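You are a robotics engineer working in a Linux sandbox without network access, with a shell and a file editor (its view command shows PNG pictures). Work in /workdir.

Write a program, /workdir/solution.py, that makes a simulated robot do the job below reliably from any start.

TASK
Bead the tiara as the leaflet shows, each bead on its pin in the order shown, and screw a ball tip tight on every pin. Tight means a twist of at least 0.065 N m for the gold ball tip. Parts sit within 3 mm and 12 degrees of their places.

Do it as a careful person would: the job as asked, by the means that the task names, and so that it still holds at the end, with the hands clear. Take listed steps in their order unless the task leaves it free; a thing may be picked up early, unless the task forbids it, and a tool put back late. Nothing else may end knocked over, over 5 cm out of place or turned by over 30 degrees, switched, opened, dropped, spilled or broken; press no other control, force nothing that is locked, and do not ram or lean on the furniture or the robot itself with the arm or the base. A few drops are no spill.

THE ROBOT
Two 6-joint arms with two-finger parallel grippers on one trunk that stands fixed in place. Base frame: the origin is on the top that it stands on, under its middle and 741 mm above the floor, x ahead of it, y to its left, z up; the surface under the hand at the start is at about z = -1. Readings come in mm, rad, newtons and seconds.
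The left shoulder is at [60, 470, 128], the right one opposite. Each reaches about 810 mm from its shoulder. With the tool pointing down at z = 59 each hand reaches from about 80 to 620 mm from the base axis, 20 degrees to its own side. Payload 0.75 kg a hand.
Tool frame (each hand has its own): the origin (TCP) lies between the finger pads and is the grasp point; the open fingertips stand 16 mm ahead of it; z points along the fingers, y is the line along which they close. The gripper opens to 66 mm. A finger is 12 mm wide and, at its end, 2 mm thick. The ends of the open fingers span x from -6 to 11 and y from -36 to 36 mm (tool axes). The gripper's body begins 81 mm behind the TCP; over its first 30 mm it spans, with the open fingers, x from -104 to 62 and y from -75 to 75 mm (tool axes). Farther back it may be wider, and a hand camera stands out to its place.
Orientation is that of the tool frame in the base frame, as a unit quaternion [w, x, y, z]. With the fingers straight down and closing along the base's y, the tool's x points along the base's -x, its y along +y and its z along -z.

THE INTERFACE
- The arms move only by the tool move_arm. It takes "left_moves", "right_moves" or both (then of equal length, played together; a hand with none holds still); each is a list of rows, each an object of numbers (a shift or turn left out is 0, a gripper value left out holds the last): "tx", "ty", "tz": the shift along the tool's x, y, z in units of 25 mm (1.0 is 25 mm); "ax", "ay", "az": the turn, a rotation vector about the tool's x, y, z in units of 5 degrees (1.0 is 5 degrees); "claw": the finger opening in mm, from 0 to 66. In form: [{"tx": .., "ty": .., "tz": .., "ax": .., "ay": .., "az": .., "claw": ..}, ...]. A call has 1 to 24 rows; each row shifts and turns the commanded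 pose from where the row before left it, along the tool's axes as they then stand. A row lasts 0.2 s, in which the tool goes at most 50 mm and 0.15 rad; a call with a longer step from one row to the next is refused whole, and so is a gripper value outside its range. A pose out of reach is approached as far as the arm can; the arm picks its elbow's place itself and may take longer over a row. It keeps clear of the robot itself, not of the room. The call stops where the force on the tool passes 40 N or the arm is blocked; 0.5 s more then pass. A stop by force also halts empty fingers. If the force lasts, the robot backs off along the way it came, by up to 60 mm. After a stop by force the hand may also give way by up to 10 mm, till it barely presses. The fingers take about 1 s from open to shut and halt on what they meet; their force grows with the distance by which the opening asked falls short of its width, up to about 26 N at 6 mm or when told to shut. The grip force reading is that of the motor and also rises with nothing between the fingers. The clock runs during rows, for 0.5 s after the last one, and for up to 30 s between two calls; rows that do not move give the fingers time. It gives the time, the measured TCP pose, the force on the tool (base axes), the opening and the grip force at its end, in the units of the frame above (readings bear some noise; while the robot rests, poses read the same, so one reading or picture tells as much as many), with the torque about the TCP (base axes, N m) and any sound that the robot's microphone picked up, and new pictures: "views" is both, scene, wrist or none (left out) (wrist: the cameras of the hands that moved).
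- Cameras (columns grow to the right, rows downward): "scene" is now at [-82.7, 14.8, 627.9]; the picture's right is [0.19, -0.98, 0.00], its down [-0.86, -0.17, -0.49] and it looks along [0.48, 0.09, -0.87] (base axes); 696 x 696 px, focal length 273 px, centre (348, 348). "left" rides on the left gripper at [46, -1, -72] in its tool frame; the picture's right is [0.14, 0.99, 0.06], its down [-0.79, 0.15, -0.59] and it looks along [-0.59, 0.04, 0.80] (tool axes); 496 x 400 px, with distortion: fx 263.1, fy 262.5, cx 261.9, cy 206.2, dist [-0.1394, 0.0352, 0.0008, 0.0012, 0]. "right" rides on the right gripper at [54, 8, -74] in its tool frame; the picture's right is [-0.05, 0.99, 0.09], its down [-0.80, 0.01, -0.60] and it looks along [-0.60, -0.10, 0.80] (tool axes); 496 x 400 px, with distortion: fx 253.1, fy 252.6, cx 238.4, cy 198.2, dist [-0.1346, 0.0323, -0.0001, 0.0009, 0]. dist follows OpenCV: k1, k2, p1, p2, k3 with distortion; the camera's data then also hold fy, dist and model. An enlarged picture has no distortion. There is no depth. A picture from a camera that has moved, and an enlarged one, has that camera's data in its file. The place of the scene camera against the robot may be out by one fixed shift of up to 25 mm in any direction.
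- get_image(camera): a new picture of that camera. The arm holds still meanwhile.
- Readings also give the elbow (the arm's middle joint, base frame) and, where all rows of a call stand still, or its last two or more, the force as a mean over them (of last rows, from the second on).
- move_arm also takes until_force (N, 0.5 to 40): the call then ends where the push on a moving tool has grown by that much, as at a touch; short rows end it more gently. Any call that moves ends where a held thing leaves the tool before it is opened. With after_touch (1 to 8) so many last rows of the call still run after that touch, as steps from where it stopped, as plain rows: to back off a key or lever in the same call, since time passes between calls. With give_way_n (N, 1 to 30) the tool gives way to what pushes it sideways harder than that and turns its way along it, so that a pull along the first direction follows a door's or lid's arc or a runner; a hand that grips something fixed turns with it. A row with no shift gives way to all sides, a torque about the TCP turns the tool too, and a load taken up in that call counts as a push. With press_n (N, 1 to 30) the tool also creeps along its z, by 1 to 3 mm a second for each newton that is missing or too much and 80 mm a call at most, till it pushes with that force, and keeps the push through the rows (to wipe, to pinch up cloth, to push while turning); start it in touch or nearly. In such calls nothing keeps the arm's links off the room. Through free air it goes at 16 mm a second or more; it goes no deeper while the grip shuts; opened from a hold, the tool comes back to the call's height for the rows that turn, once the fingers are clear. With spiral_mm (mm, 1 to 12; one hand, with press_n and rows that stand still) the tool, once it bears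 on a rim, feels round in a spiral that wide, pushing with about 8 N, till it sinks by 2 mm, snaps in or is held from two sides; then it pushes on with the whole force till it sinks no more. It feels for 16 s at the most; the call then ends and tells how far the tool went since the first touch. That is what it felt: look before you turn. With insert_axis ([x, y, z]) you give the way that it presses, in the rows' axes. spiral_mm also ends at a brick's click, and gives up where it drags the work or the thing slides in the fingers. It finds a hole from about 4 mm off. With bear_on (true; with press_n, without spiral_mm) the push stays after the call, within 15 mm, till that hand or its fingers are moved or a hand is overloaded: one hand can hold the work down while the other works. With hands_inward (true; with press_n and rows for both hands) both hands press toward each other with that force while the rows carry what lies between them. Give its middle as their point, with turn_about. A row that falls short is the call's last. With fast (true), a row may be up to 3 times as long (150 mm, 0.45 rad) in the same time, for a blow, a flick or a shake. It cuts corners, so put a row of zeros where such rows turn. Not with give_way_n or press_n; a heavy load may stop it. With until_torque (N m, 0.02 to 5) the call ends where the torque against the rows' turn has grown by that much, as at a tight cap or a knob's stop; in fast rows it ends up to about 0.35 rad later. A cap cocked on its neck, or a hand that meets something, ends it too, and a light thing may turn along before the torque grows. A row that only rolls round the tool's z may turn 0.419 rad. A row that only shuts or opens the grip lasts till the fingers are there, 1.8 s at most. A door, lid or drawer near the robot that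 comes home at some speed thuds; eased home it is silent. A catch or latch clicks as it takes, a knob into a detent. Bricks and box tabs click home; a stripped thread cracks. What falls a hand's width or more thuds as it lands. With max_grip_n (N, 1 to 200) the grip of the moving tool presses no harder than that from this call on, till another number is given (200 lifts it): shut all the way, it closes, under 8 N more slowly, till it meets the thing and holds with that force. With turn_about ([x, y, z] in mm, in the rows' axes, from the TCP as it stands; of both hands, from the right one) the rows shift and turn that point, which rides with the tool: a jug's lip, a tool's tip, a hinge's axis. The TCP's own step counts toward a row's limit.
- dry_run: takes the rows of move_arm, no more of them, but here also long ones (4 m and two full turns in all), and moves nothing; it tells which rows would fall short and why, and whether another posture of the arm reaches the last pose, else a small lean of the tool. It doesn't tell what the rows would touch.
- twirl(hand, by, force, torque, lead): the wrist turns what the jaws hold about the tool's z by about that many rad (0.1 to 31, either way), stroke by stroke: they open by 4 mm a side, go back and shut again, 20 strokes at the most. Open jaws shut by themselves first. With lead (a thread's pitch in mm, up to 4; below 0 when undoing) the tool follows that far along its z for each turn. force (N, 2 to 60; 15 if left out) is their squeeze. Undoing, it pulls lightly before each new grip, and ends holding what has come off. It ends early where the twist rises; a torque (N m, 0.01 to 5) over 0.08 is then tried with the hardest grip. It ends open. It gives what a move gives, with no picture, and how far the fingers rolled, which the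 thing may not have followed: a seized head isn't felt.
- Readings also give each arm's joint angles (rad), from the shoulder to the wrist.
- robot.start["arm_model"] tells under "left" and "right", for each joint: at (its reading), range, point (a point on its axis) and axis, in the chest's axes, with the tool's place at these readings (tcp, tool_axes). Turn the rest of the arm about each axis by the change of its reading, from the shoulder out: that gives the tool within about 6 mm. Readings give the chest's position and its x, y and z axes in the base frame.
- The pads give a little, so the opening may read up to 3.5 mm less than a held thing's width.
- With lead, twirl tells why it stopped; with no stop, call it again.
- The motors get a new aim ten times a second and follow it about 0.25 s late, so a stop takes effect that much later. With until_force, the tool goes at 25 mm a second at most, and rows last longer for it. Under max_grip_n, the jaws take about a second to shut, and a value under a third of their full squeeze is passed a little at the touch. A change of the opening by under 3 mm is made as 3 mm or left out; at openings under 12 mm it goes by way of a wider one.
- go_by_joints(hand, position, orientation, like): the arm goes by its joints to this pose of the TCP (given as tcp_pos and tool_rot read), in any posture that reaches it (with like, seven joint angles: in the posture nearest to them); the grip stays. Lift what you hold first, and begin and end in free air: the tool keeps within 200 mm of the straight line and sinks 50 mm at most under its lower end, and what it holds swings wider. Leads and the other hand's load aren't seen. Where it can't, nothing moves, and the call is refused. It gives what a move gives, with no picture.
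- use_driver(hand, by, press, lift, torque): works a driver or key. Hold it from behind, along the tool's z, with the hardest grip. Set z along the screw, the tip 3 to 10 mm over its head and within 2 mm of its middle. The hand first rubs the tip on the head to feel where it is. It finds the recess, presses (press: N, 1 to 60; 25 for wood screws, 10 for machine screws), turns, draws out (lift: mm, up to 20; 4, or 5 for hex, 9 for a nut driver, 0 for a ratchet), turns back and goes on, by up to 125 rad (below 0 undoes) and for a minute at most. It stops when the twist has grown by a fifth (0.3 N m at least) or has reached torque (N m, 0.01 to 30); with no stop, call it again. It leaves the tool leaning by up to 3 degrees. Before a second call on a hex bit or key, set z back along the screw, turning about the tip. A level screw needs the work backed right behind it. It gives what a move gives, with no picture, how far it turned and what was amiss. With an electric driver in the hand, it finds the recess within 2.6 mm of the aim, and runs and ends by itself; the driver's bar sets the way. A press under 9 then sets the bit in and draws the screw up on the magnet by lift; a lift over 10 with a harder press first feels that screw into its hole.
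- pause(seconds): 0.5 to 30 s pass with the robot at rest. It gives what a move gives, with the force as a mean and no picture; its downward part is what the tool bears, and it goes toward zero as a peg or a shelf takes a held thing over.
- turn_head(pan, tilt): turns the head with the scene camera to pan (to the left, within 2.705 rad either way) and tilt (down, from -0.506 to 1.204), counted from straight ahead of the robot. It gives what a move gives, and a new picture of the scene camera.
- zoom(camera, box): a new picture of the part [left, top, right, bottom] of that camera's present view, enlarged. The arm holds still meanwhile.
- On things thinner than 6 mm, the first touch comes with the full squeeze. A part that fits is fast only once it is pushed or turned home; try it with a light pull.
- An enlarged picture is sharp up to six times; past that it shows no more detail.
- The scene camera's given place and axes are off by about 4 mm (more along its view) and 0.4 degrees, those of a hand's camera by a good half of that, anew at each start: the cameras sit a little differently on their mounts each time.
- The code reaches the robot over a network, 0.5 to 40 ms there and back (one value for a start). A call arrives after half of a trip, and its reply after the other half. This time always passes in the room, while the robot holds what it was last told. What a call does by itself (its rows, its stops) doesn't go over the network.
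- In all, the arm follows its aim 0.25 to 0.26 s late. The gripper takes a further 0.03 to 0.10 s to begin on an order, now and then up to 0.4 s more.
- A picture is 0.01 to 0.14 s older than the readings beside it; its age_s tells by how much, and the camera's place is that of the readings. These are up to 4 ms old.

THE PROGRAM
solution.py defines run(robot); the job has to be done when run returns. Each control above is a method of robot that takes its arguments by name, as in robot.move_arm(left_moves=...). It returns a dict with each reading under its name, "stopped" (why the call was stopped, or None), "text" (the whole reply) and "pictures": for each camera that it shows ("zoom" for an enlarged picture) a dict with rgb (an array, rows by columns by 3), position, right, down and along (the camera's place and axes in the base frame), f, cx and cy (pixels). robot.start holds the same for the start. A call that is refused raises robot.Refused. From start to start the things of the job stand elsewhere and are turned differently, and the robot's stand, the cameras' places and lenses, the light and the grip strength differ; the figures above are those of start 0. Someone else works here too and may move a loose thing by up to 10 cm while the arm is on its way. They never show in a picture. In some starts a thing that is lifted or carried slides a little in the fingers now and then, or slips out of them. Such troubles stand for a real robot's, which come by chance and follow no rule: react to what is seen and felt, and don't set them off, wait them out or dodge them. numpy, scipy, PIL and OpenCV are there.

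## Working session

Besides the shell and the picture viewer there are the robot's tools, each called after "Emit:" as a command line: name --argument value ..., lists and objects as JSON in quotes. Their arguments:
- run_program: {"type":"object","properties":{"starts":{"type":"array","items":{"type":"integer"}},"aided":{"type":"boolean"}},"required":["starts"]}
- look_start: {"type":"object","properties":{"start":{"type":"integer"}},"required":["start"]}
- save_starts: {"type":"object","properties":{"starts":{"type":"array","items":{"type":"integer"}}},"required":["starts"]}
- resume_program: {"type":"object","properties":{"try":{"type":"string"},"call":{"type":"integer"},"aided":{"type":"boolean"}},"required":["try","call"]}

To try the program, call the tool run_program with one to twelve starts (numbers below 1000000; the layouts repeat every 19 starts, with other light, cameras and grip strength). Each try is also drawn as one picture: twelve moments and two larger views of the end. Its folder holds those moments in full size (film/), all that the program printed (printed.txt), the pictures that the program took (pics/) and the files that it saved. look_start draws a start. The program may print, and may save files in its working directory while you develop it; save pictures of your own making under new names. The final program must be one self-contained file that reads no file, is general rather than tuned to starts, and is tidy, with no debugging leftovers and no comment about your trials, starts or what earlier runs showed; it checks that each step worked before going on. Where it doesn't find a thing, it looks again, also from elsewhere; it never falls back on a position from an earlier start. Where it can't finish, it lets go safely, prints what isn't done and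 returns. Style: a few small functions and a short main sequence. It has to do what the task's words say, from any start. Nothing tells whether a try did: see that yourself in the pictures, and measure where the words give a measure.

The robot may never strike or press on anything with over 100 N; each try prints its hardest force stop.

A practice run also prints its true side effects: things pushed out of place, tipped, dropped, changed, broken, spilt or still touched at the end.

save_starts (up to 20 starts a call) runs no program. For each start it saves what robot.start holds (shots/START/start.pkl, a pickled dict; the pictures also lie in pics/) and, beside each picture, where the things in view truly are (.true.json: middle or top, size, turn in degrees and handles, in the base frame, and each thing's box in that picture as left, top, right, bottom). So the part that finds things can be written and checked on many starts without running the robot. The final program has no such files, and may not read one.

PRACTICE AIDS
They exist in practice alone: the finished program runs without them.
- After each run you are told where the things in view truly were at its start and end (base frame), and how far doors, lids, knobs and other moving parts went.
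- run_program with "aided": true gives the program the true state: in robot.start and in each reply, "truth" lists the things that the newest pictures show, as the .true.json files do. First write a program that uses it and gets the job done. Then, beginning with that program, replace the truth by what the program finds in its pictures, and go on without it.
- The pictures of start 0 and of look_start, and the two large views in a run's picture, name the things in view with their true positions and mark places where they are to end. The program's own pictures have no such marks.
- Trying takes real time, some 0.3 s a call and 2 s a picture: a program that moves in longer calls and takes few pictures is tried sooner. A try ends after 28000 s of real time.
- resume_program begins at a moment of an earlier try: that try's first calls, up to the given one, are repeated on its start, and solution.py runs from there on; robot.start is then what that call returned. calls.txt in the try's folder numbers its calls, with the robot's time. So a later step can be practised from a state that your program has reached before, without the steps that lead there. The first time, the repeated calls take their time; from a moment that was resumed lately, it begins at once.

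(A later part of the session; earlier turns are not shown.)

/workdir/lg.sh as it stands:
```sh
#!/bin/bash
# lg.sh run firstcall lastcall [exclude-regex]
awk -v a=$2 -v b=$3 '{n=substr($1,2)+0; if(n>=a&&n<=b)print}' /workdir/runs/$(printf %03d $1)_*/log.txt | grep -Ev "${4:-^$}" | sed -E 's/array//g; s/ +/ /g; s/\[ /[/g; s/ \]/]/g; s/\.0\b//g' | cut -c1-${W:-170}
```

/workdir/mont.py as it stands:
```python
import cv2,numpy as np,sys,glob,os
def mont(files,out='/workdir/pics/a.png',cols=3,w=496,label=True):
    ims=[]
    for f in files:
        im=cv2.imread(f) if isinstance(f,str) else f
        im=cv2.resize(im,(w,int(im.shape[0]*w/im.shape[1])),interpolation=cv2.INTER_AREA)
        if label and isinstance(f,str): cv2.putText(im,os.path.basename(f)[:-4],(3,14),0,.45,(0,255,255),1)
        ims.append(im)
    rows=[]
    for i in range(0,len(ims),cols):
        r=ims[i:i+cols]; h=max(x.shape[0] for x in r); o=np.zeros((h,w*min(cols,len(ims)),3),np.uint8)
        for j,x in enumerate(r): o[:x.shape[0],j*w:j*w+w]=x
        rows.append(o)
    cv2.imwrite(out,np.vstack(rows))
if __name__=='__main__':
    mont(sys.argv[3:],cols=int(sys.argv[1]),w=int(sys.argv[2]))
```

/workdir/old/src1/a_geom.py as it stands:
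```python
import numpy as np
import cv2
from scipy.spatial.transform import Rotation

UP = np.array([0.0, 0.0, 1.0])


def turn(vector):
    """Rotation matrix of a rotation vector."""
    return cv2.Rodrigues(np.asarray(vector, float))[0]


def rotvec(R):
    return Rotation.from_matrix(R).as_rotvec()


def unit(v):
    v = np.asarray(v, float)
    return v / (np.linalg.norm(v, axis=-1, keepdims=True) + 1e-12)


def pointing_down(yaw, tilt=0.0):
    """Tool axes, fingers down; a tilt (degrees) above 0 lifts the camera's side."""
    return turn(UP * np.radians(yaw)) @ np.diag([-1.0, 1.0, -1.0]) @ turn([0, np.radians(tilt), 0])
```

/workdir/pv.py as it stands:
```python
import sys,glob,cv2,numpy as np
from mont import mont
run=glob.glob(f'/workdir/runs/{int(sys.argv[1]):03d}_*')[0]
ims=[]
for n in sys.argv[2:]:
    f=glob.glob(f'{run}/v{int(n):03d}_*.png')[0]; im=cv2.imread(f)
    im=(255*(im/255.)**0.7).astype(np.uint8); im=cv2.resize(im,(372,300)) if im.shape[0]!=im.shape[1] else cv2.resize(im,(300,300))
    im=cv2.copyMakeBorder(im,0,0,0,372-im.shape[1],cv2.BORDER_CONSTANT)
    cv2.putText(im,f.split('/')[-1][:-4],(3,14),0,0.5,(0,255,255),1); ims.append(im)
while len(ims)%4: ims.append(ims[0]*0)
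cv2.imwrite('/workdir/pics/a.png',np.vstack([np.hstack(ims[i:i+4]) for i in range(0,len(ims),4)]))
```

View /workdir/pics/a.png

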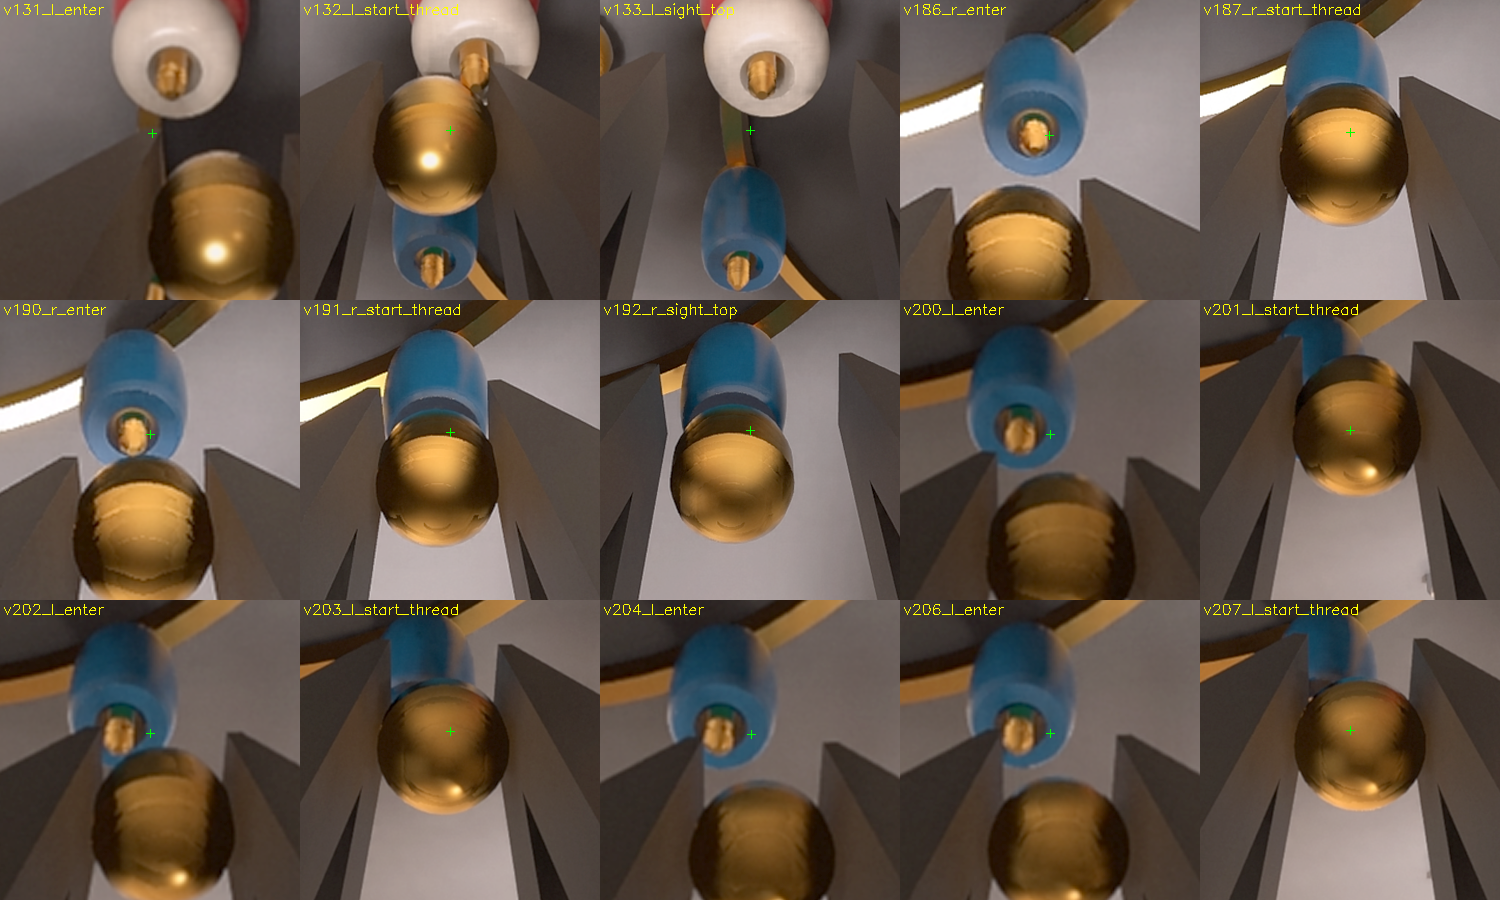

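```bash
cd /workdir && ./lg.sh 24 1085 1151 'learn|survey|plan|take|set down' | cut -c1-140; ./lg.sh 24 356 468 'learn|survey|plan|take|set down|top' | cut -c1-140; ./lg.sh 24 530 689 'learn|survey|top|held' | cut -c1-140; python3 pv.py 24 294 296 297 298 299 300 304 305
```

```text
[1086 v287 2010s] top None 0.11 None
[1088 v288 2012s] top None 0.22 None
[1100 v292 2036s] held 0.53 [0.3 0.1 9.6] moved [-0.2 0.1 -0.] lean 0 az -67 true[2. -1.5 0.4] tilt 0 yaw -111
[1100 v292 2036s] tiara 0.68 moved [-0.2 1.1 -0.] -0 true[0.9 -1.4 0.2] tilt 0 yaw -85
[1105 v292 2049s] enter 0 misses [0.4 0.1 -1.4] [1.1 -0. 0.1] [1.6 -0.2 2.1] F [0.3, -0.6, 0.3]
[1106 v293 2050s] held 0.71 [0.3 -0.2 5.3] moved [0. -0.4 -4.3] lean 0 az 124 true[2.4 -1.5 0.6] tilt 1 yaw 161
[1106 v293 2050s] start False off [2. -0.2 3.6]
[1108 v294 2056s] held 0.59 [0.5 -0.1 5.5] moved [0.2 0.2 0.2] lean 0 az 155 true[1.7 -2.4 0.8] tilt 3 yaw 159
[1108 v294 2057s] tiara 0.44 moved [-3.4 5.1 0.] -0 true[1.2 -6.5 16.1] tilt 3 yaw -85
[1113 v294 2077s] enter 0 misses [-0.1 0.6 -0.8] [-0.5 0.5 0.3] [-0.2 0. 3.2] F [-1.1, 2.9, 7.8]
[1114 v295 2078s] held 0.58 [0. 0.2 5.2] moved [-0.5 0.2 -0.3] lean 0 az -121 true[2.1 -2.3 1.4] tilt 6 yaw 158
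[1115 v295 2094s] stroke 149/149 drift [0. -1.8 -0.8] w 11.5 F [-0.1, 0.4, 5.1] T 0.03
[1117 v295 2098s] start True off [-0.5 0.5 0.7]
[1119 v296 2099s] top (([-3. , 0.8, 0.]), 'in tool', ([-0.6, 2. , 2.5])) 0.68 true[-0.4 -2.9 2.1] tilt 7 yaw 9
[1123 v296 2127s] stroke 269/270 drift [0.5 -0.9 -0.2] w 11.5 F [1.4, -0.9, -0.6] T 0.07
[1126 v297 2132s] top (([2.8, 1.4, 0.]), 'in tool', ([-1.2, -3.5, 8.2])) 0.63 true[4.6 -1.7 2.1] tilt 8 yaw 112
[1131 v297 2153s] stroke 270/270 drift [2.1 -0.8 0.] w 11.5 F [-0.1, 0.7, 0.2] T 0.04
[1134 v298 2158s] top (([3.1, -1.5, -0.]), 'in tool', ([0.6, -0.8, 8.2])) 0.66 true[5.8 -4.1 1.1] tilt 7 yaw -157
[1136 v298 2180s] stroke 269/270 drift [-0.2 -0.9 0.1] w 11.5 F [-0.2, 0.8, 0.7] T -0.01
[1139 v299 2185s] top (([-1.6, 0.4, 0.]), 'in tool', ([-0.2, 0.6, 8.3])) 0.69 true[0.7 -2.6 2.1] tilt 7 yaw -68
[1141 v299 2207s] stroke 187/270 STOP drift [0.2 -1.6 -0.2] w 11.5 F [0.5, -0.3, 0.1] T -0.1
[1144 v300 2211s] top (([-2.9, -0.7, 0.]), 'in tool', ([-0.4, 3.6, 8.2])) 0.69 true[-0.7 -4. 2.1] tilt 8 yaw 105
[1148 v300 2219s] stroke 6/270 STOP drift [-1.9 -1.3 -0.3] w 11.5 F [-1.1, 0.5, -0.9] T -0.14
[1150 v300 2222s] STEP ball tip centre
[356 v102 608s] STEP ball tip left inner
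[368 v106 630s] held 0.75 [0.7 0.1 9.6] moved [-0.2 0.1 -0.1] lean 0 az 64 true[2.1 -0.9 -0.1] tilt 0 yaw -40
[368 v106 630s] tiara 0.56 moved [0.1 -2.5 0.] 0 true[1.1 -1.7 0.1] tilt 0 yaw -82
[373 v106 639s] enter 0 misses [-0.8 -0.9 0.5] [-1. -0.4 0.7] [-0.3 0. 3.5] F [-1.7, 1.6, 8.9]
[374 v107 640s] held 0.83 [0.7 0.1 9.8] moved [-0. 0.1 0.2] lean 0 az 165 true[2.1 -1.5 0.7] tilt 0 yaw -40
[375 v107 646s] stroke 74/75 drift [-1.4 -0.2 -0.4] w 11.8 F [-2.9, 3.2, 12.1] T 0.01
[377 v107 649s] start True off [-0.2 0. 0.5]
[382 v108 658s] stroke 74/75 drift [-2. 0.1 -0.1] w 12.2 F [-5.1, 5.6, 1.4] T 0.09
[388 v109 670s] stroke 74/75 drift [-1.4 0.5 0.] w 12.2 F [-0.3, -0.3, 0] T 0.02
[395 v110 681s] stroke 74/75 drift [-1.6 -0.1 0.] w 11.5 F [-4.6, 5.5, 1.2] T 0.08
[401 v111 692s] stroke 74/75 drift [-0.8 0.7 -0.] w 12.3 F [0.1, -1.4, 0.1] T 0.06
[407 v112 705s] stroke 75/75 drift [-1.3 -0.4 -0.1] w 12.3 F [-5, 3.9, 2.4] T 0.06
[413 v113 715s] stroke 74/75 drift [-0.4 0.2 0.1] w 11.5 F [0, -0.7, 0.6] T 0.03
[418 v114 725s] stroke 75/75 drift [-0.2 -0.3 -0.1] w 12.2 F [0.9, -2.1, -0.3] T 0.01
[424 v115 736s] stroke 74/75 drift [-2.5 0.5 -0.2] w 11.5 F [-1.7, 0.3, -0.6] T 0.06
[429 v116 746s] stroke 74/75 drift [-2.1 -0.4 0.1] w 12.3 F [-1.6, 0.2, -0.7] T 0.06
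[435 v117 757s] stroke 74/75 drift [-0.8 0.7 -0.2] w 12.3 F [-1.7, 0.7, 3.7] T -0.03
[440 v118 767s] stroke 74/75 drift [0.1 0.2 -0.1] w 11.5 F [-0.9, 1.1, 1] T 0
[445 v119 778s] stroke 74/75 drift [-0.1 0.1 -0.1] w 12.2 F [1.4, -1.1, 1.9] T 0
[451 v120 789s] stroke 74/75 drift [-0.3 0.6 0.1] w 12.3 F [1.6, -2.6, -0.1] T -0.03
[456 v121 799s] stroke 74/75 drift [0.2 0.2 -0.1] w 11.8 F [1.4, -2.1, 0.2] T -0.02
[461 v122 810s] stroke 61/75 STOP drift [-0.4 0. 0.1] w 12.3 F [-1.5, 1.4, 0.9] T -0.05
[466 v123 819s] stroke 16/75 STOP drift [-0.4 0.1 -0.1] w 12.3 F [0.3, -0.4, -0.3] T -0.08
[468 v123 821s] STEP ball tip right inner
[534 v146 949s] take True (([3.1, -0. , 11.8]), 14.4, 32.7)
[540 v147 956s] set down [210.5 20.8 8.2] lean 84 az 39
[545 v149 970s] plan right tilt -24 phi 60 open 22 stage 
[553 v150 991s] take True (([4.1, -0. , 11.]), 12, 32.9)
[559 v151 1002s] set down [209.4 20.9 10.1] lean 16 az 44
[563 v153 1011s] plan right tilt 0 phi 0 open 22 direct 
[569 v154 1022s] take True (([0.6, -0. , 8.7]), 12.3, 32.1)
[571 v155 1027s] tiara 0.50 moved [-0.9 0.2 -0.] -0 true[1.6 -0.1 0.1] tilt 0 yaw -85
[576 v155 1034s] enter 0 misses [0.4 -0.2 2.6] [0.6 0.6 2.8] [0.4 0.1 5.2] F [-2, -6.1, 7]
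[577 v156 1034s] start False off [0.4 0.3 2.2]
[579 v157 1039s] tiara 0.68 moved [-3.4 2.7 -0.] 0 true[5. -2.8 0.1] tilt 0 yaw -85
[584 v157 1047s] enter 0 misses [-1.6 0.5 -1.1] [-1.4 0.3 0.] [0. 0.3 2.8] F [0.1, 2.2, 5.1]
[586 v158 1054s] stroke 74/75 drift [1.5 0.4 -0.4] w 12 F [0.4, 3.7, 8.2] T -0.01
[588 v158 1056s] start True off [0.1 0.4 -1.2]
[593 v159 1065s] stroke 75/75 drift [2.6 -0.1 1.8] w 12 F [1.4, 2.2, 0.8] T 0.03
[601 v160 1078s] stroke 74/75 drift [1.9 -0.8 -0.] w 12.2 F [0.9, 0.9, 0.4] T 0.02
[606 v161 1090s] stroke 74/75 drift [-0. -0.3 3.3] w 11.5 F [-0.7, -1.6, -3.1] T 0.03
[614 v162 1104s] stroke 75/75 drift [0.8 -0.8 0.5] w 12.3 F [1.8, 5, -0.5] T 0.02
[619 v163 1115s] stroke 75/75 drift [0.4 -0.1 0.8] w 12.2 F [0.1, 0.8, -0.3] T 0
[627 v164 1128s] stroke 75/75 drift [-1.1 0.5 0.4] w 11.8 F [-2.4, -5.2, -0.5] T 0.03
[632 v165 1138s] stroke 74/75 drift [-0.7 1. -0.5] w 12.3 F [-1.5, -2, 0.4] T 0.02
[637 v166 1149s] stroke 74/75 drift [-0. 0.2 0.] w 12.2 F [-0.4, -0.9, 1] T 0.04
[642 v167 1161s] stroke 74/75 drift [-0.5 -0.9 0.5] w 12 F [-0.7, 0.5, -0.5] T 0.01
[647 v168 1171s] stroke 74/75 drift [-0. -0.5 0.3] w 12.5 F [-1.6, -1.4, -0.4] T 0.01
[653 v169 1183s] stroke 74/75 drift [1.4 0.3 0.] w 12.2 F [-1.9, -5.9, -0.4] T -0.01
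[661 v170 1197s] stroke 75/75 drift [0.2 0.3 -0.2] w 11.8 F [2.2, 6, -0.6] T 0.03
[668 v171 1208s] stroke 74/75 drift [-0.4 -0.2 0.1] w 12.3 F [0.7, 1.7, 0.6] T -0.02
[673 v172 1220s] stroke 74/75 drift [-0.3 -0.4 1.] w 12.2 F [1.1, 1.8, 0] T -0.01
[679 v173 1233s] stroke 41/75 STOP drift [-0.3 1.1 -0.6] w 12 F [2.3, 7.6, 5] T -0.07
[687 v174 1248s] stroke 4/75 STOP drift [0.1 0.4 1.6] w 12.2 F [0.1, 4.5, 2.2] T -0.04
[689 v174 1253s] STEP ball tip right outer
```

View /workdir/pics/a.png

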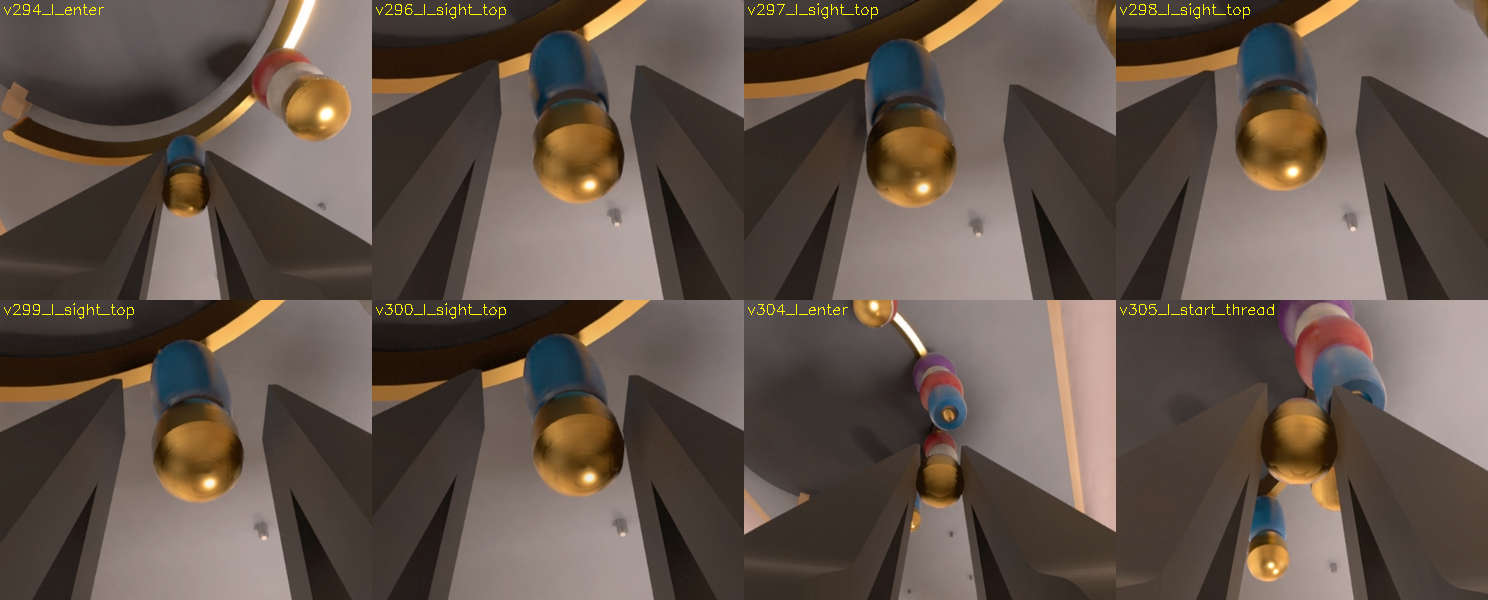

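```bash
cd /workdir && ls && wc -l src/*.py && cat src/a_geom.py src/b_view.py
```

```text
b.sh
col.py
data.py
dbg.py
dev.py
e3.py
e4.py
ed.py
lg.sh
log.py
mont.py
old
pe.py
pics
pv.py
pz.py
rp.py
runs
shots
sim.py
sim2.py
sim3.py
solution.py
src
start0
t1.py
t2.py
truths.txt
   94 src/a_geom.py
  133 src/b_view.py
  227 src/c_things.py
  168 src/d_arm.py
  115 src/e_bench.py
  169 src/f_cell.py
  192 src/g_pick.py
  187 src/h_mount.py
   70 src/i_main.py
 1355 total
"""Bead the tiara as its leaflet shows and screw a ball tip tight on every pin."""
from itertools import product

import cv2
import numpy as np
from scipy.optimize import least_squares
from scipy.spatial.transform import Rotation

UP = np.array([0.0, 0.0, 1.0])


class Setback(Exception):
    """A step did not work out."""


def first(option):
    """Sort key of options that begin with their cost."""
    return option[0]


def best(fits):
    """The one of some (pose, share) fits with the greatest share."""
    return max(fits, key=lambda fit: fit[1])


# ---------------------------------------------------------------- geometry (mm, rad)

def turn(vector):
    return cv2.Rodrigues(np.asarray(vector, float))[0]


def rotvec(R):
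    return Rotation.from_matrix(R).as_rotvec()


def length(v):
    return np.linalg.norm(v, axis=-1)


def unit(v):
    return np.asarray(v, float) / (length(v)[..., None] + 1e-12)


def angle(a, b):
    return np.arctan2(length(np.cross(a, b)), np.dot(a, b))


def level(degrees):
    """Horizontal direction at an angle from x."""
    return np.array([np.cos(np.radians(degrees)), np.sin(np.radians(degrees)), 0.0])


def standing(axis):
    """Axes whose z is the given direction and whose y is level."""
    return turn(UP * np.arctan2(axis[1], axis[0])) @ turn([0, angle(axis, UP), 0])


def pointing_down(yaw, tilt=0.0):
    """Tool axes, fingers down (degrees); a tilt above 0 lifts the camera's side."""
    return turn(UP * np.radians(yaw)) @ np.diag([-1.0, 1.0, -1.0]) @ turn([0, np.radians(tilt), 0])


def lathe(profile, sides=32):
    """Corners of a solid of revolution about z, from its (radius, height) pairs."""
    a = np.arange(sides) * 2 * np.pi / sides
    return np.vstack([np.c_[r * np.cos(a), r * np.sin(a), np.full(sides, z)] for r, z in profile])


def block(*spans, spacing=1e3):
    """Points that fill a box."""
    return np.array(list(product(*[np.linspace(a, b, 2 + int(abs(b - a) / spacing)) for a, b in spans])))


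class Pose:
    """Place and axes of a rigid thing."""

    def __init__(self, p, R=np.eye(3)):
        self.p, self.R = np.array(p, float), R

    def __call__(self, points):
        return np.asarray(points, float) @ self.R.T + self.p

    def __mul__(self, other):
        return Pose(self(other.p), self.R @ other.R)

    def inverse(self):
        return Pose(-self.R.T @ self.p, self.R.T)

    def moved(self, shift, twist=(0, 0, 0)):
        return Pose(self.p + shift, turn(twist) @ self.R)

    @property
    def axis(self):
        return self.R[:, 2]


# ---------------------------------------------------------------- pictures

def contrast(jump, tint):
    """How well a jump in log colour suits an edge; tint weighs red, green, blue and any change."""
    tint = np.asarray(tint, np.float32)
    return (jump * tint[..., :3]).sum(-1) + tint[..., 3] * length(jump)


def hue(colours):
    """Red and blue against green, of a list of log colours."""
    return np.median(colours[:, ::2] - colours[:, 1:2], axis=0)


def camera_of(picture):
    return Pose(picture["position"], turn(rotvec(np.array([picture[k] for k in ("right", "down", "along")]).T)))


def enlarge(robot, name, lens, camera, point, radius):
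    """A view of what lies within a radius of a point, from a camera with the given lens and pose."""
    x, y, depth = camera.inverse()(point)
    at, (k1, k2) = np.array([x, y]) / depth, lens.get("dist", (0, 0))[:2]
    size, spread = np.array(lens["rgb"].shape[1::-1]), min(at @ at, 2.0)
    half = size / 2 / np.clip(size[1] / 2 * depth / (lens["f"] * radius), 1.02, 6)
    middle = np.clip(at * (1 + k1 * spread + k2 * spread ** 2) * lens["f"] + [lens["cx"], lens["cy"]], half, size - half)
    return View(robot.zoom(camera=name, box=np.r_[middle - half, middle + half].tolist())["pictures"]["zoom"], camera)


class View:
    """A picture without distortion, and the pose of its camera."""

    def __init__(self, picture, camera):
        self.camera, self.f, self.centre = camera, picture["f"], np.array([picture["cx"], picture["cy"]]) - 0.5
        self.log = cv2.GaussianBlur(np.log(picture["rgb"].astype(np.float32) + 15), (0, 0), 0.8)
        self.hidden = np.zeros(self.log.shape[:2], np.uint8)

    def project(self, points):
        c = (points - self.camera.p) @ self.camera.R
        return c[..., :2] / np.maximum(c[..., 2:], 1.0) * self.f + self.centre

    def at_height(self, pixel, z):
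        ray = self.camera.R @ np.r_[(pixel - self.centre) / self.f, 1.0]
        return self.camera.p + ray * (z - self.camera.p[2]) / min(ray[2], -1e-3)

    def px_per_mm(self, point):
        return self.f / max((point - self.camera.p) @ self.camera.axis, 1.0)

    def sample(self, image, pixels):
        flat = pixels.astype(np.float32).reshape(len(pixels), -1, 2)
        out = cv2.remap(image, flat[..., 0], flat[..., 1], cv2.INTER_LINEAR, borderMode=cv2.BORDER_REPLICATE)
        return out.reshape(pixels.shape[:-1] + image.shape[2:])

    def shows(self, pixels, margin=2):
        return ((pixels > margin) & (pixels < np.array(self.hidden.shape[::-1]) - 1 - margin)).all(-1)

    def cover(self, mask, solid):
        hull = cv2.convexHull(np.clip(self.project(solid), -9000, 9000).astype(np.float32))
        cv2.fillConvexPoly(mask, np.round(hull * 8).astype(np.int32), 255, shift=3)

    def hide(self, solids):
        """Mark convex solids as blocking the sight."""
        mask = np.zeros_like(self.hidden)
        for solid in solids:
            self.cover(mask, solid)
        self.hidden |= cv2.dilate(mask, np.ones((5, 5), np.uint8))

    def outline(self, solids, tint, covers=()):
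        """Points on the free silhouette of convex solids, each with its outward normal in the picture and its tint."""
        mask, points, normals = self.hidden.copy(), [], []
        for solid in [*solids, *covers]:
            self.cover(mask, solid)
        for solid in solids:
            pixels = self.project(solid)
            ring = cv2.convexHull(pixels.astype(np.float32), returnPoints=False)[:, 0]
            ring = np.r_[ring, ring[0]]
            sides = np.diff(pixels[ring], axis=0)
            run = np.r_[0, np.cumsum(length(sides))]
            count = int(np.clip(run[-1] / 4, 12, 160))
            at = (np.arange(count) + 0.5) * run[-1] / count
            points.append(np.array([np.interp(at, run, solid[ring, k]) for k in range(3)]).T)
            normals.append(unit(sides[np.searchsorted(run, at) - 1][:, ::-1] * [1, -1]))
        points, normals = np.vstack(points), np.vstack(normals)
        pixels = self.project(points)
        free = self.shows(pixels) & (self.sample(mask, pixels + 2.5 * normals) == 0)
        return points[free], normals[free], np.tile(tint, (free.sum(), 1))

    def edges(self, pixels, normals, tints, reach):
        """For each outline point the offset of the best edge along its normal, and that edge's strength."""
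        steps = np.arange(-np.ceil(reach) - 2, np.ceil(reach) + 2.5, 0.5)
        colours = self.sample(self.log, pixels[:, None] + normals[:, None] * steps[:, None])
        strength, steps = np.maximum(contrast(colours[:, :-4] - colours[:, 4:], tints[:, None]), 0), steps[2:-2]
        peak = (strength[:, 1:-1] >= strength[:, :-2]) & (strength[:, 1:-1] >= strength[:, 2:])
        liking = np.sqrt(strength[:, 1:-1]) * peak * np.exp(-0.5 * (steps[1:-1] / reach) ** 2)
        best, each = liking.argmax(1) + 1, np.arange(len(pixels))
        a, b, c = (strength[each, best + k] for k in (-1, 0, 1))
        return steps[best] + 0.25 * np.clip((a - c) / (a - 2 * b + c - 1e-6), -1, 1), b * (liking.max(1) > 0)

    def fit(self, thing, pose, reaches, doubt):
        """Move a thing's pose till its outline lies on edges; also tells the share of it that does.

        reaches are search widths in px; doubt is how far the pose may be out along and about its own axes.
        """
        axes = np.kron(np.eye(2), pose.R)
        total, stiffness, share = np.zeros(6), axes / np.square(doubt) @ axes.T, 0.0
        for reach in reaches:
            points, normals, tints = thing.outline(self, pose)
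            if len(points) < 10:
                return pose, 0.0
            miss, strength = self.edges(self.project(points), normals, tints, reach)
            c = self.camera.inverse()(points)
            slope = np.c_[normals, -(normals * c[:, :2]).sum(1) / c[:, 2]] * (self.f / c[:, 2:]) @ self.camera.R.T
            J, step = np.c_[slope, np.cross(points - pose.p, slope)], np.zeros(6)
            trust = strength ** 2 / (strength ** 2 + 0.05 ** 2)
            for width in (reach, reach / 2, reach / 3):
                weight = trust / (1 + ((miss - J @ step) / width) ** 2) ** 2 / (2 + reach) ** 2
                step = np.linalg.solve(J.T @ (J * weight[:, None]) + stiffness, J.T @ (weight * miss) - stiffness @ total)
            pose, total = pose.moved(step[:3], step[3:]), total + step
            share = np.mean(trust * np.exp(-0.5 * ((miss - J @ step) / (0.45 * reach)) ** 2))
        return pose, share

    def align(self, thing, pose, reach, plane=np.eye(3)[:2]):
        """Shift a thing's pose in a plane, by up to reach mm, to where its outline matches best."""
        points, normals, tints = thing.outline(self, pose)
        if len(points) < 10:
            return pose
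        scale, thin = self.px_per_mm(pose.p), slice(None, None, len(points) // 200 + 1)
        stride = max(1.0, reach * scale / 35)
        smooth, span = cv2.GaussianBlur(self.log, (0, 0), 0.6 * stride), np.arange(-reach, reach, stride / scale)
        shifts = np.array(list(product(span, span))) @ plane
        at, across = self.project(points[thin, None] + shifts), normals[thin, None] * stride
        jump = self.sample(smooth, at - across) - self.sample(smooth, at + across)
        return pose.moved(shifts[(np.tanh(contrast(jump, tints[thin, None]) / 0.25) * self.shows(at)).sum(0).argmax()])
```

```bash
cd /workdir && cat src/c_things.py
```

```text
# ---------------------------------------------------------------- shapes of the things

GOLD = (0.6, 0.3, -0.9, 0.15)
THREAD_START = 2.8  # how far a pin's end goes into a ball tip before the thread takes


def barrel(height, *radii):
    """Profile of a bead, from its radii between the middle and an end."""
    half = list(zip(radii, np.array([0, 0.4, 0.7, 0.9, 1]) * height / 2))
    return half + [(r, -z) for r, z in half[1:]]


# For each kind of part: its profile about its middle, the tint of its edge, and its looks (red and blue against green, shine).
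KINDS = {
    "purple bead": (barrel(19.1, 11, 10.6, 9.4, 7.8, 6.7), (0.2, -0.7, 0.5, 0.25), (0.55, 0.67, 0.25)),
    "red bead": (barrel(16.1, 9, 8.6, 7.6, 6.3, 5.3), (0.7, -0.5, -0.2, 0.25), (1.09, 0.07, 0.42)),
    "white bead": (barrel(13.1, 7.65, 7.35, 6.7, 5.6, 4.5), (0.0, 0.1, 0.5, 0.7), (0.04, -0.07, 0.07)),
    "blue bead": (barrel(19.2, 7, 6.9, 6.55, 6.1, 5.45), (-0.7, 0.1, 0.6, 0.2), (-0.74, 0.37, 0.08)),
    "green bead": (barrel(16.1, 9, 8.6, 7.6, 6.3, 5.3), (-0.5, 0.7, -0.2, 0.25), (-0.67, -0.52, 0.32)),
    "yellow bead": (barrel(13.1, 7.65, 7.35, 6.7, 5.6, 4.5), GOLD, (0.23, -1.16, 0.44)),
    "ball tip": ([(4.5, -7.7), (6.3, -5.2), (7, -2.8), (7, 1.8), (6.3, 4.4), (4.1, 6.8), (1.5, 7.7)], GOLD, (0.27, -0.72, 0.63)),
}


class Kind:
    """Shape of a bead or of a ball tip at the size of the kit."""

    def __init__(self, name, size):
        profile, self.tint, self.looks = KINDS[name]
        self.name, self.is_bead, self.solid = name, name.endswith("bead"), lathe(profile) * size
        self.radius, self.height = self.solid[:, 0].max(), np.ptp(self.solid[:, 2])
        self.reach, self.bore = max(self.radius, self.height / 2), (3.2 if self.is_bead else 2.2) * size

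    def depth(self, axis):
        """How far it reaches below its middle when its axis points that way."""
        return -(self.solid @ standing(axis)[2]).min()

    def rim(self, view, pose, radius):
        """A circle round the hole that faces the camera, if one does."""
        facing = unit(view.camera.p - pose.p) @ pose.axis
        if (abs(facing) if self.is_bead else -facing) > 0.3:
            return pose(lathe([(radius * self.bore, np.sign(facing) * self.height / 2)], 24))

    def crease(self, view, pose):
        """The stretch in sight of the line where a ball tip's dome meets its body."""
        outward = lathe([(1, 0)], 64) @ pose.R.T
        points = pose.p + self.radius * (outward + 0.25 * pose.axis)
        pixels = view.project(points)
        normals = unit((view.project(points + np.cross(outward, pose.axis)) - pixels)[:, ::-1] * [1, -1])
        seen = ((unit(view.camera.p - points) * outward).sum(1) > 0.2) & (view.sample(view.hidden, pixels) == 0)
        return points[seen], normals[seen], np.tile([0, 0, 0, 0.4], (seen.sum(), 1))

    def outline(self, view, pose):
        lines, rim = [view.outline([pose(self.solid)], self.tint)], self.rim(view, pose, 1)
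        if rim is not None:
            rim, outward, tints = view.outline([rim], self.tint)
            lines.append((rim, -outward, tints))
        if not self.is_bead:
            lines.append(self.crease(view, pose))
        return [np.vstack(column) for column in zip(*lines)]

    def marks_show(self, view, pose):
        """Above 0 where hole and crease are seen as they should be at this pose, below 0 where they are missing."""
        score, scale = 0.0, view.px_per_mm(pose.p)
        if self.rim(view, pose, 1) is not None:
            hole, face = (view.sample(view.log, view.project(self.rim(view, pose, radius))[None]).max(2) for radius in (0.6, 1.3))
            score += np.tanh(np.median(face - hole) / 0.3) - 0.4
        points, normals, tints = self.crease(view, pose)
        if not self.is_bead and len(points) > 5:
            miss, strength = view.edges(view.project(points), normals, tints, 0.8 * scale)
            score += np.mean(np.tanh(strength / 0.06) * np.exp(-0.5 * (miss / scale / 0.3) ** 2)) - 0.5
        return score

    def rests(self):
        """The directions in which its axis may point when it lies loose."""
        leans = np.radians([70, 90] if self.is_bead else [83, 106])
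        lying = [level(a) * np.sin(lean) + UP * np.cos(lean) for lean in leans for a in range(0, 360, 15)]
        return np.array([UP] + (lying[:36] if self.is_bead else lying + [-UP]))

    def fit(self, view, pose, doubt, sway):
        """Fit a pose that may be out by so many mm along its axes, and by sway rad."""
        reaches = [reach * view.px_per_mm(pose.p) for reach in (4, 3, 2, 1.5, 1, 0.7, 0.5, 0.4) if reach <= max(doubt)]
        return view.fit(self, pose, reaches, [*doubt, sway, sway, 0.001])

    def colour_shows(self, view, pixel, scale, grey, expected):
        """Whether the colour round a pixel is this kind's; where it is expected, it may be paled by reflections."""
        rings = np.multiply.outer([0, 0.15, 0.3, 0.45, 0.6, 0.7], lathe([(1, 0)], 16)[:, :2])
        colours = view.sample(view.log, pixel + rings * self.radius * scale)
        body, own, white = colours[3:].reshape(-1, 3), self.looks[:2], self.name == "white bead"
        seen = hue(body) - grey
        if expected:
            return length(seen) < 0.38 if white else unit(seen) @ unit(own) > 0.75 and 0.25 < length(seen) / length(own) < 1.45
        looks = np.r_[seen, 0.4 * (colours[:5, :, 2].max() - np.median(body[:, 2]))]
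        nearest = min(KINDS, key=lambda name: length(looks - KINDS[name][2]))
        bright = not white or np.median(body) > np.median(view.log[::8, ::8].max(2)) - 0.1
        return nearest == self.name and bright and length(looks - self.looks) < 0.15 + 0.35 * length(self.looks)

    def spots(self, view, point, grey, expected):
        """Strength and pixel of each place where the kind shows; point is one at about that distance."""
        scale, ring, rim = view.px_per_mm(point), lathe([(1, 0)], 16)[:, :2], 20
        small = cv2.GaussianBlur(cv2.resize(view.log, None, fx=1 / scale, fy=1 / scale, interpolation=cv2.INTER_AREA), (0, 0), 0.7)
        padded, (rows, columns) = np.pad(small, ((rim, rim), (rim, rim), (0, 0)), "edge"), small.shape[:2]
        inside, outside = ([padded[y:y + rows, x:x + columns] for x, y in np.round(ring * radius + rim).astype(int)]
                           for radius in (0.65 * self.radius, 1.3 * self.reach + 1.5))
        jumps = np.sort([contrast(a - b, self.tint) for a, b in zip(inside, outside)], axis=0)
        score = cv2.GaussianBlur(jumps[2:8].mean(0), (0, 0), 1.2)
        for y, x in np.argwhere((score == cv2.dilate(score, np.ones((15, 15)))) & (score > 0.2)):
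            pixel = (np.array([x, y]) + 0.5) * scale - 0.5
            in_sight = view.shows(pixel, 0.5 * self.radius * scale) and not view.hidden[int(pixel[1]), int(pixel[0])]
            if in_sight and self.colour_shows(view, pixel, scale, grey, expected):
                yield score[y, x], pixel


class Part:
    """A loose part, the close views of it where it lies, and by how much they favour its pose over any other."""

    def __init__(self, kind, point):
        self.kind, self.pose, self.sightings, self.lead = kind, Pose(point), [], 0.0

    def learn(self, view, pixel):
        """Improve the pose by a close view in which the part shows at about a pixel; tells whether its shape is there."""
        kind, rests = self.kind, self.kind.rests()
        start = view.at_height(pixel, self.pose.p[2])
        pose, share = best(kind.fit(view, Pose(start, standing(axis)), [25] * 3, 0.05) for axis in rests)
        if share < 0.3:
            return False
        self.intersect(self.sightings + [(view, pose)])
        starts = [(view, view.at_height(view.project(pose.p), self.pose.p[2])) for view, pose in self.sightings]
        fits = [[(view, *kind.fit(view, Pose(start, standing(axis)), [3] * 3, 0.05)) for view, start in starts] for axis in rests]
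        votes = np.array([sum(share + 0.3 * kind.marks_show(view, pose) for view, pose, share in each) for each in fits])
        votes[0] += 0.04 * len(starts)
        rest = votes.argmax()
        alike = abs(rests @ rests[rest]) if kind.is_bead else rests @ rests[rest]
        self.lead = votes[rest] - votes[alike < 0.8].max()
        self.intersect([(view, kind.fit(view, pose, [2] * 3, 0.2)[0] if rest else Pose(pose.p)) for view, pose, _ in fits[rest]])
        return True

    def intersect(self, sightings):
        """Take the pose that agrees best with those seen in some views; later views count more."""
        rays = [unit(pose.p - view.camera.p) for view, pose in sightings]
        weights = [(np.eye(3) - 0.99 * np.outer(ray, ray)) * 2 ** i for i, ray in enumerate(rays)]
        middle = np.linalg.solve(sum(weights), sum(weight @ pose.p for weight, (_, pose) in zip(weights, sightings)))
        self.pose, self.sightings = Pose(middle, standing(unit(sum(pose.axis for _, pose in sightings)))), sightings


class Pin:
    """A pin of the tiara and the kinds that are on it, from the band up."""

    def __init__(self, name, bearing, top):
        self.name, self.foot, self.top, self.stack = name, -68 * level(-bearing) + UP * 18.5, top, []


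class Tiara:
    """The band with its pins, held round a disc in the middle of the board."""

    def __init__(self):
        self.size, self.pose = 1.0, Pose([290, 15, 5])
        self.pins = [Pin(*pin) for pin in (("left outer", 68.1, 42.2), ("left inner", 33.9, 52.6), ("centre", 0, 91.5),
                                           ("right inner", -33.9, 52.6), ("right outer", -68.1, 42.2))]

    def end(self, pin):
        return self.pose(np.r_[pin.foot[:2], pin.top] * self.size)

    def seat(self, pin, place, kind=None):
        """Where the middle of the part at a place up a pin belongs."""
        kind = kind or pin.stack[place]
        if kind.is_bead:
            return self.pose(pin.foot * self.size) + UP * (sum(below.height for below in pin.stack[:place]) + kind.height / 2)
        return self.end(pin) + UP * (kind.height / 2 - THREAD_START * self.size)

    def worn(self):
        """Solids a little larger than the parts on the pins."""
        return [kind.solid * 1.1 + self.seat(pin, i) for pin in self.pins for i, kind in enumerate(pin.stack)]

    def grey(self, view, pose):
        """The hue of the board round the band."""
        pixels = view.project(pose(lathe([(85, 0), (95, 0)]) * self.size))
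        return hue(view.sample(view.log, pixels[view.shows(pixels) & (view.sample(view.hidden, pixels) == 0)]))

    def outline(self, view, pose):
        eye, solids = pose.inverse()(view.camera.p) / self.size, []
        for pin in self.pins:
            rise = pin.top - pin.foot[2]
            solids += [lathe([(4.7, 0), (4.7, -3.8)], 20) + pin.foot, lathe([(1.55, 0), (1.55, rise - 2), (0.7, rise)], 12) + pin.foot]
        for start in range(-120, 120, 8):
            wall = [(70.2, 0)] if eye @ -level(start + 4) > 70 else []
            solids.append(np.array([-r * level(a) + UP * z for a in (start, start + 8) for r, z in [(65.8, 14.6), (70.2, 14.6)] + wall]))
        return view.outline([pose(solid * self.size) for solid in solids], GOLD, [(pose * self.pose.inverse())(solid) for solid in self.worn()])


class Leaflet:
    """The leaning card behind the board; its pose is that of the middle of its foot."""

    half_width, height, lean = 210, 260, 0.577

    def __init__(self):
        self.pose, corners = Pose([500, 0, 0]), block((0, 0), (-self.half_width, self.half_width), (0, self.height))
        self.solid = corners + np.outer(corners[:, 2], [self.lean, 0, 0])

    def outline(self, view, pose):
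        return view.outline([pose(self.solid)], (0.0, 0.1, 0.4, 0.3))


class Fingers:
    """The two fingers at an opening, in the tool's axes."""

    END = np.array([[8.2, 0, 15], [8.2, 1.7, 15], [-1.6, 0, 15], [-1.6, 1.7, 15]])
    ROOT = np.array([[15.4, 3, -20], [15.4, 16.5, -20], [-13.5, 3.1, -20], [-13.5, 16.5, -20]])

    def __init__(self, opening):
        self.opening = opening

    def both(self, points):
        return [(points + [0, self.opening / 2, 0]) * [1, side, 1] for side in (1, -1)]

    def cut(self, z):
        return self.END + (self.ROOT - self.END) * (15 - z) / 35

    def solids(self):
        return self.both(np.vstack([self.END, self.cut(-55)])) + self.both(block((-24, 32), (5, 45), (-36, -55)))

    def outline(self, view, pose):
        line = view.outline([pose(solid) for solid in self.both(np.vstack([self.END, self.ROOT]))], (-0.33, -0.33, -0.33, 0.1))
        near_end = pose.inverse()(line[0])[:, 2] > -12
        return [column[near_end] for column in line]
```

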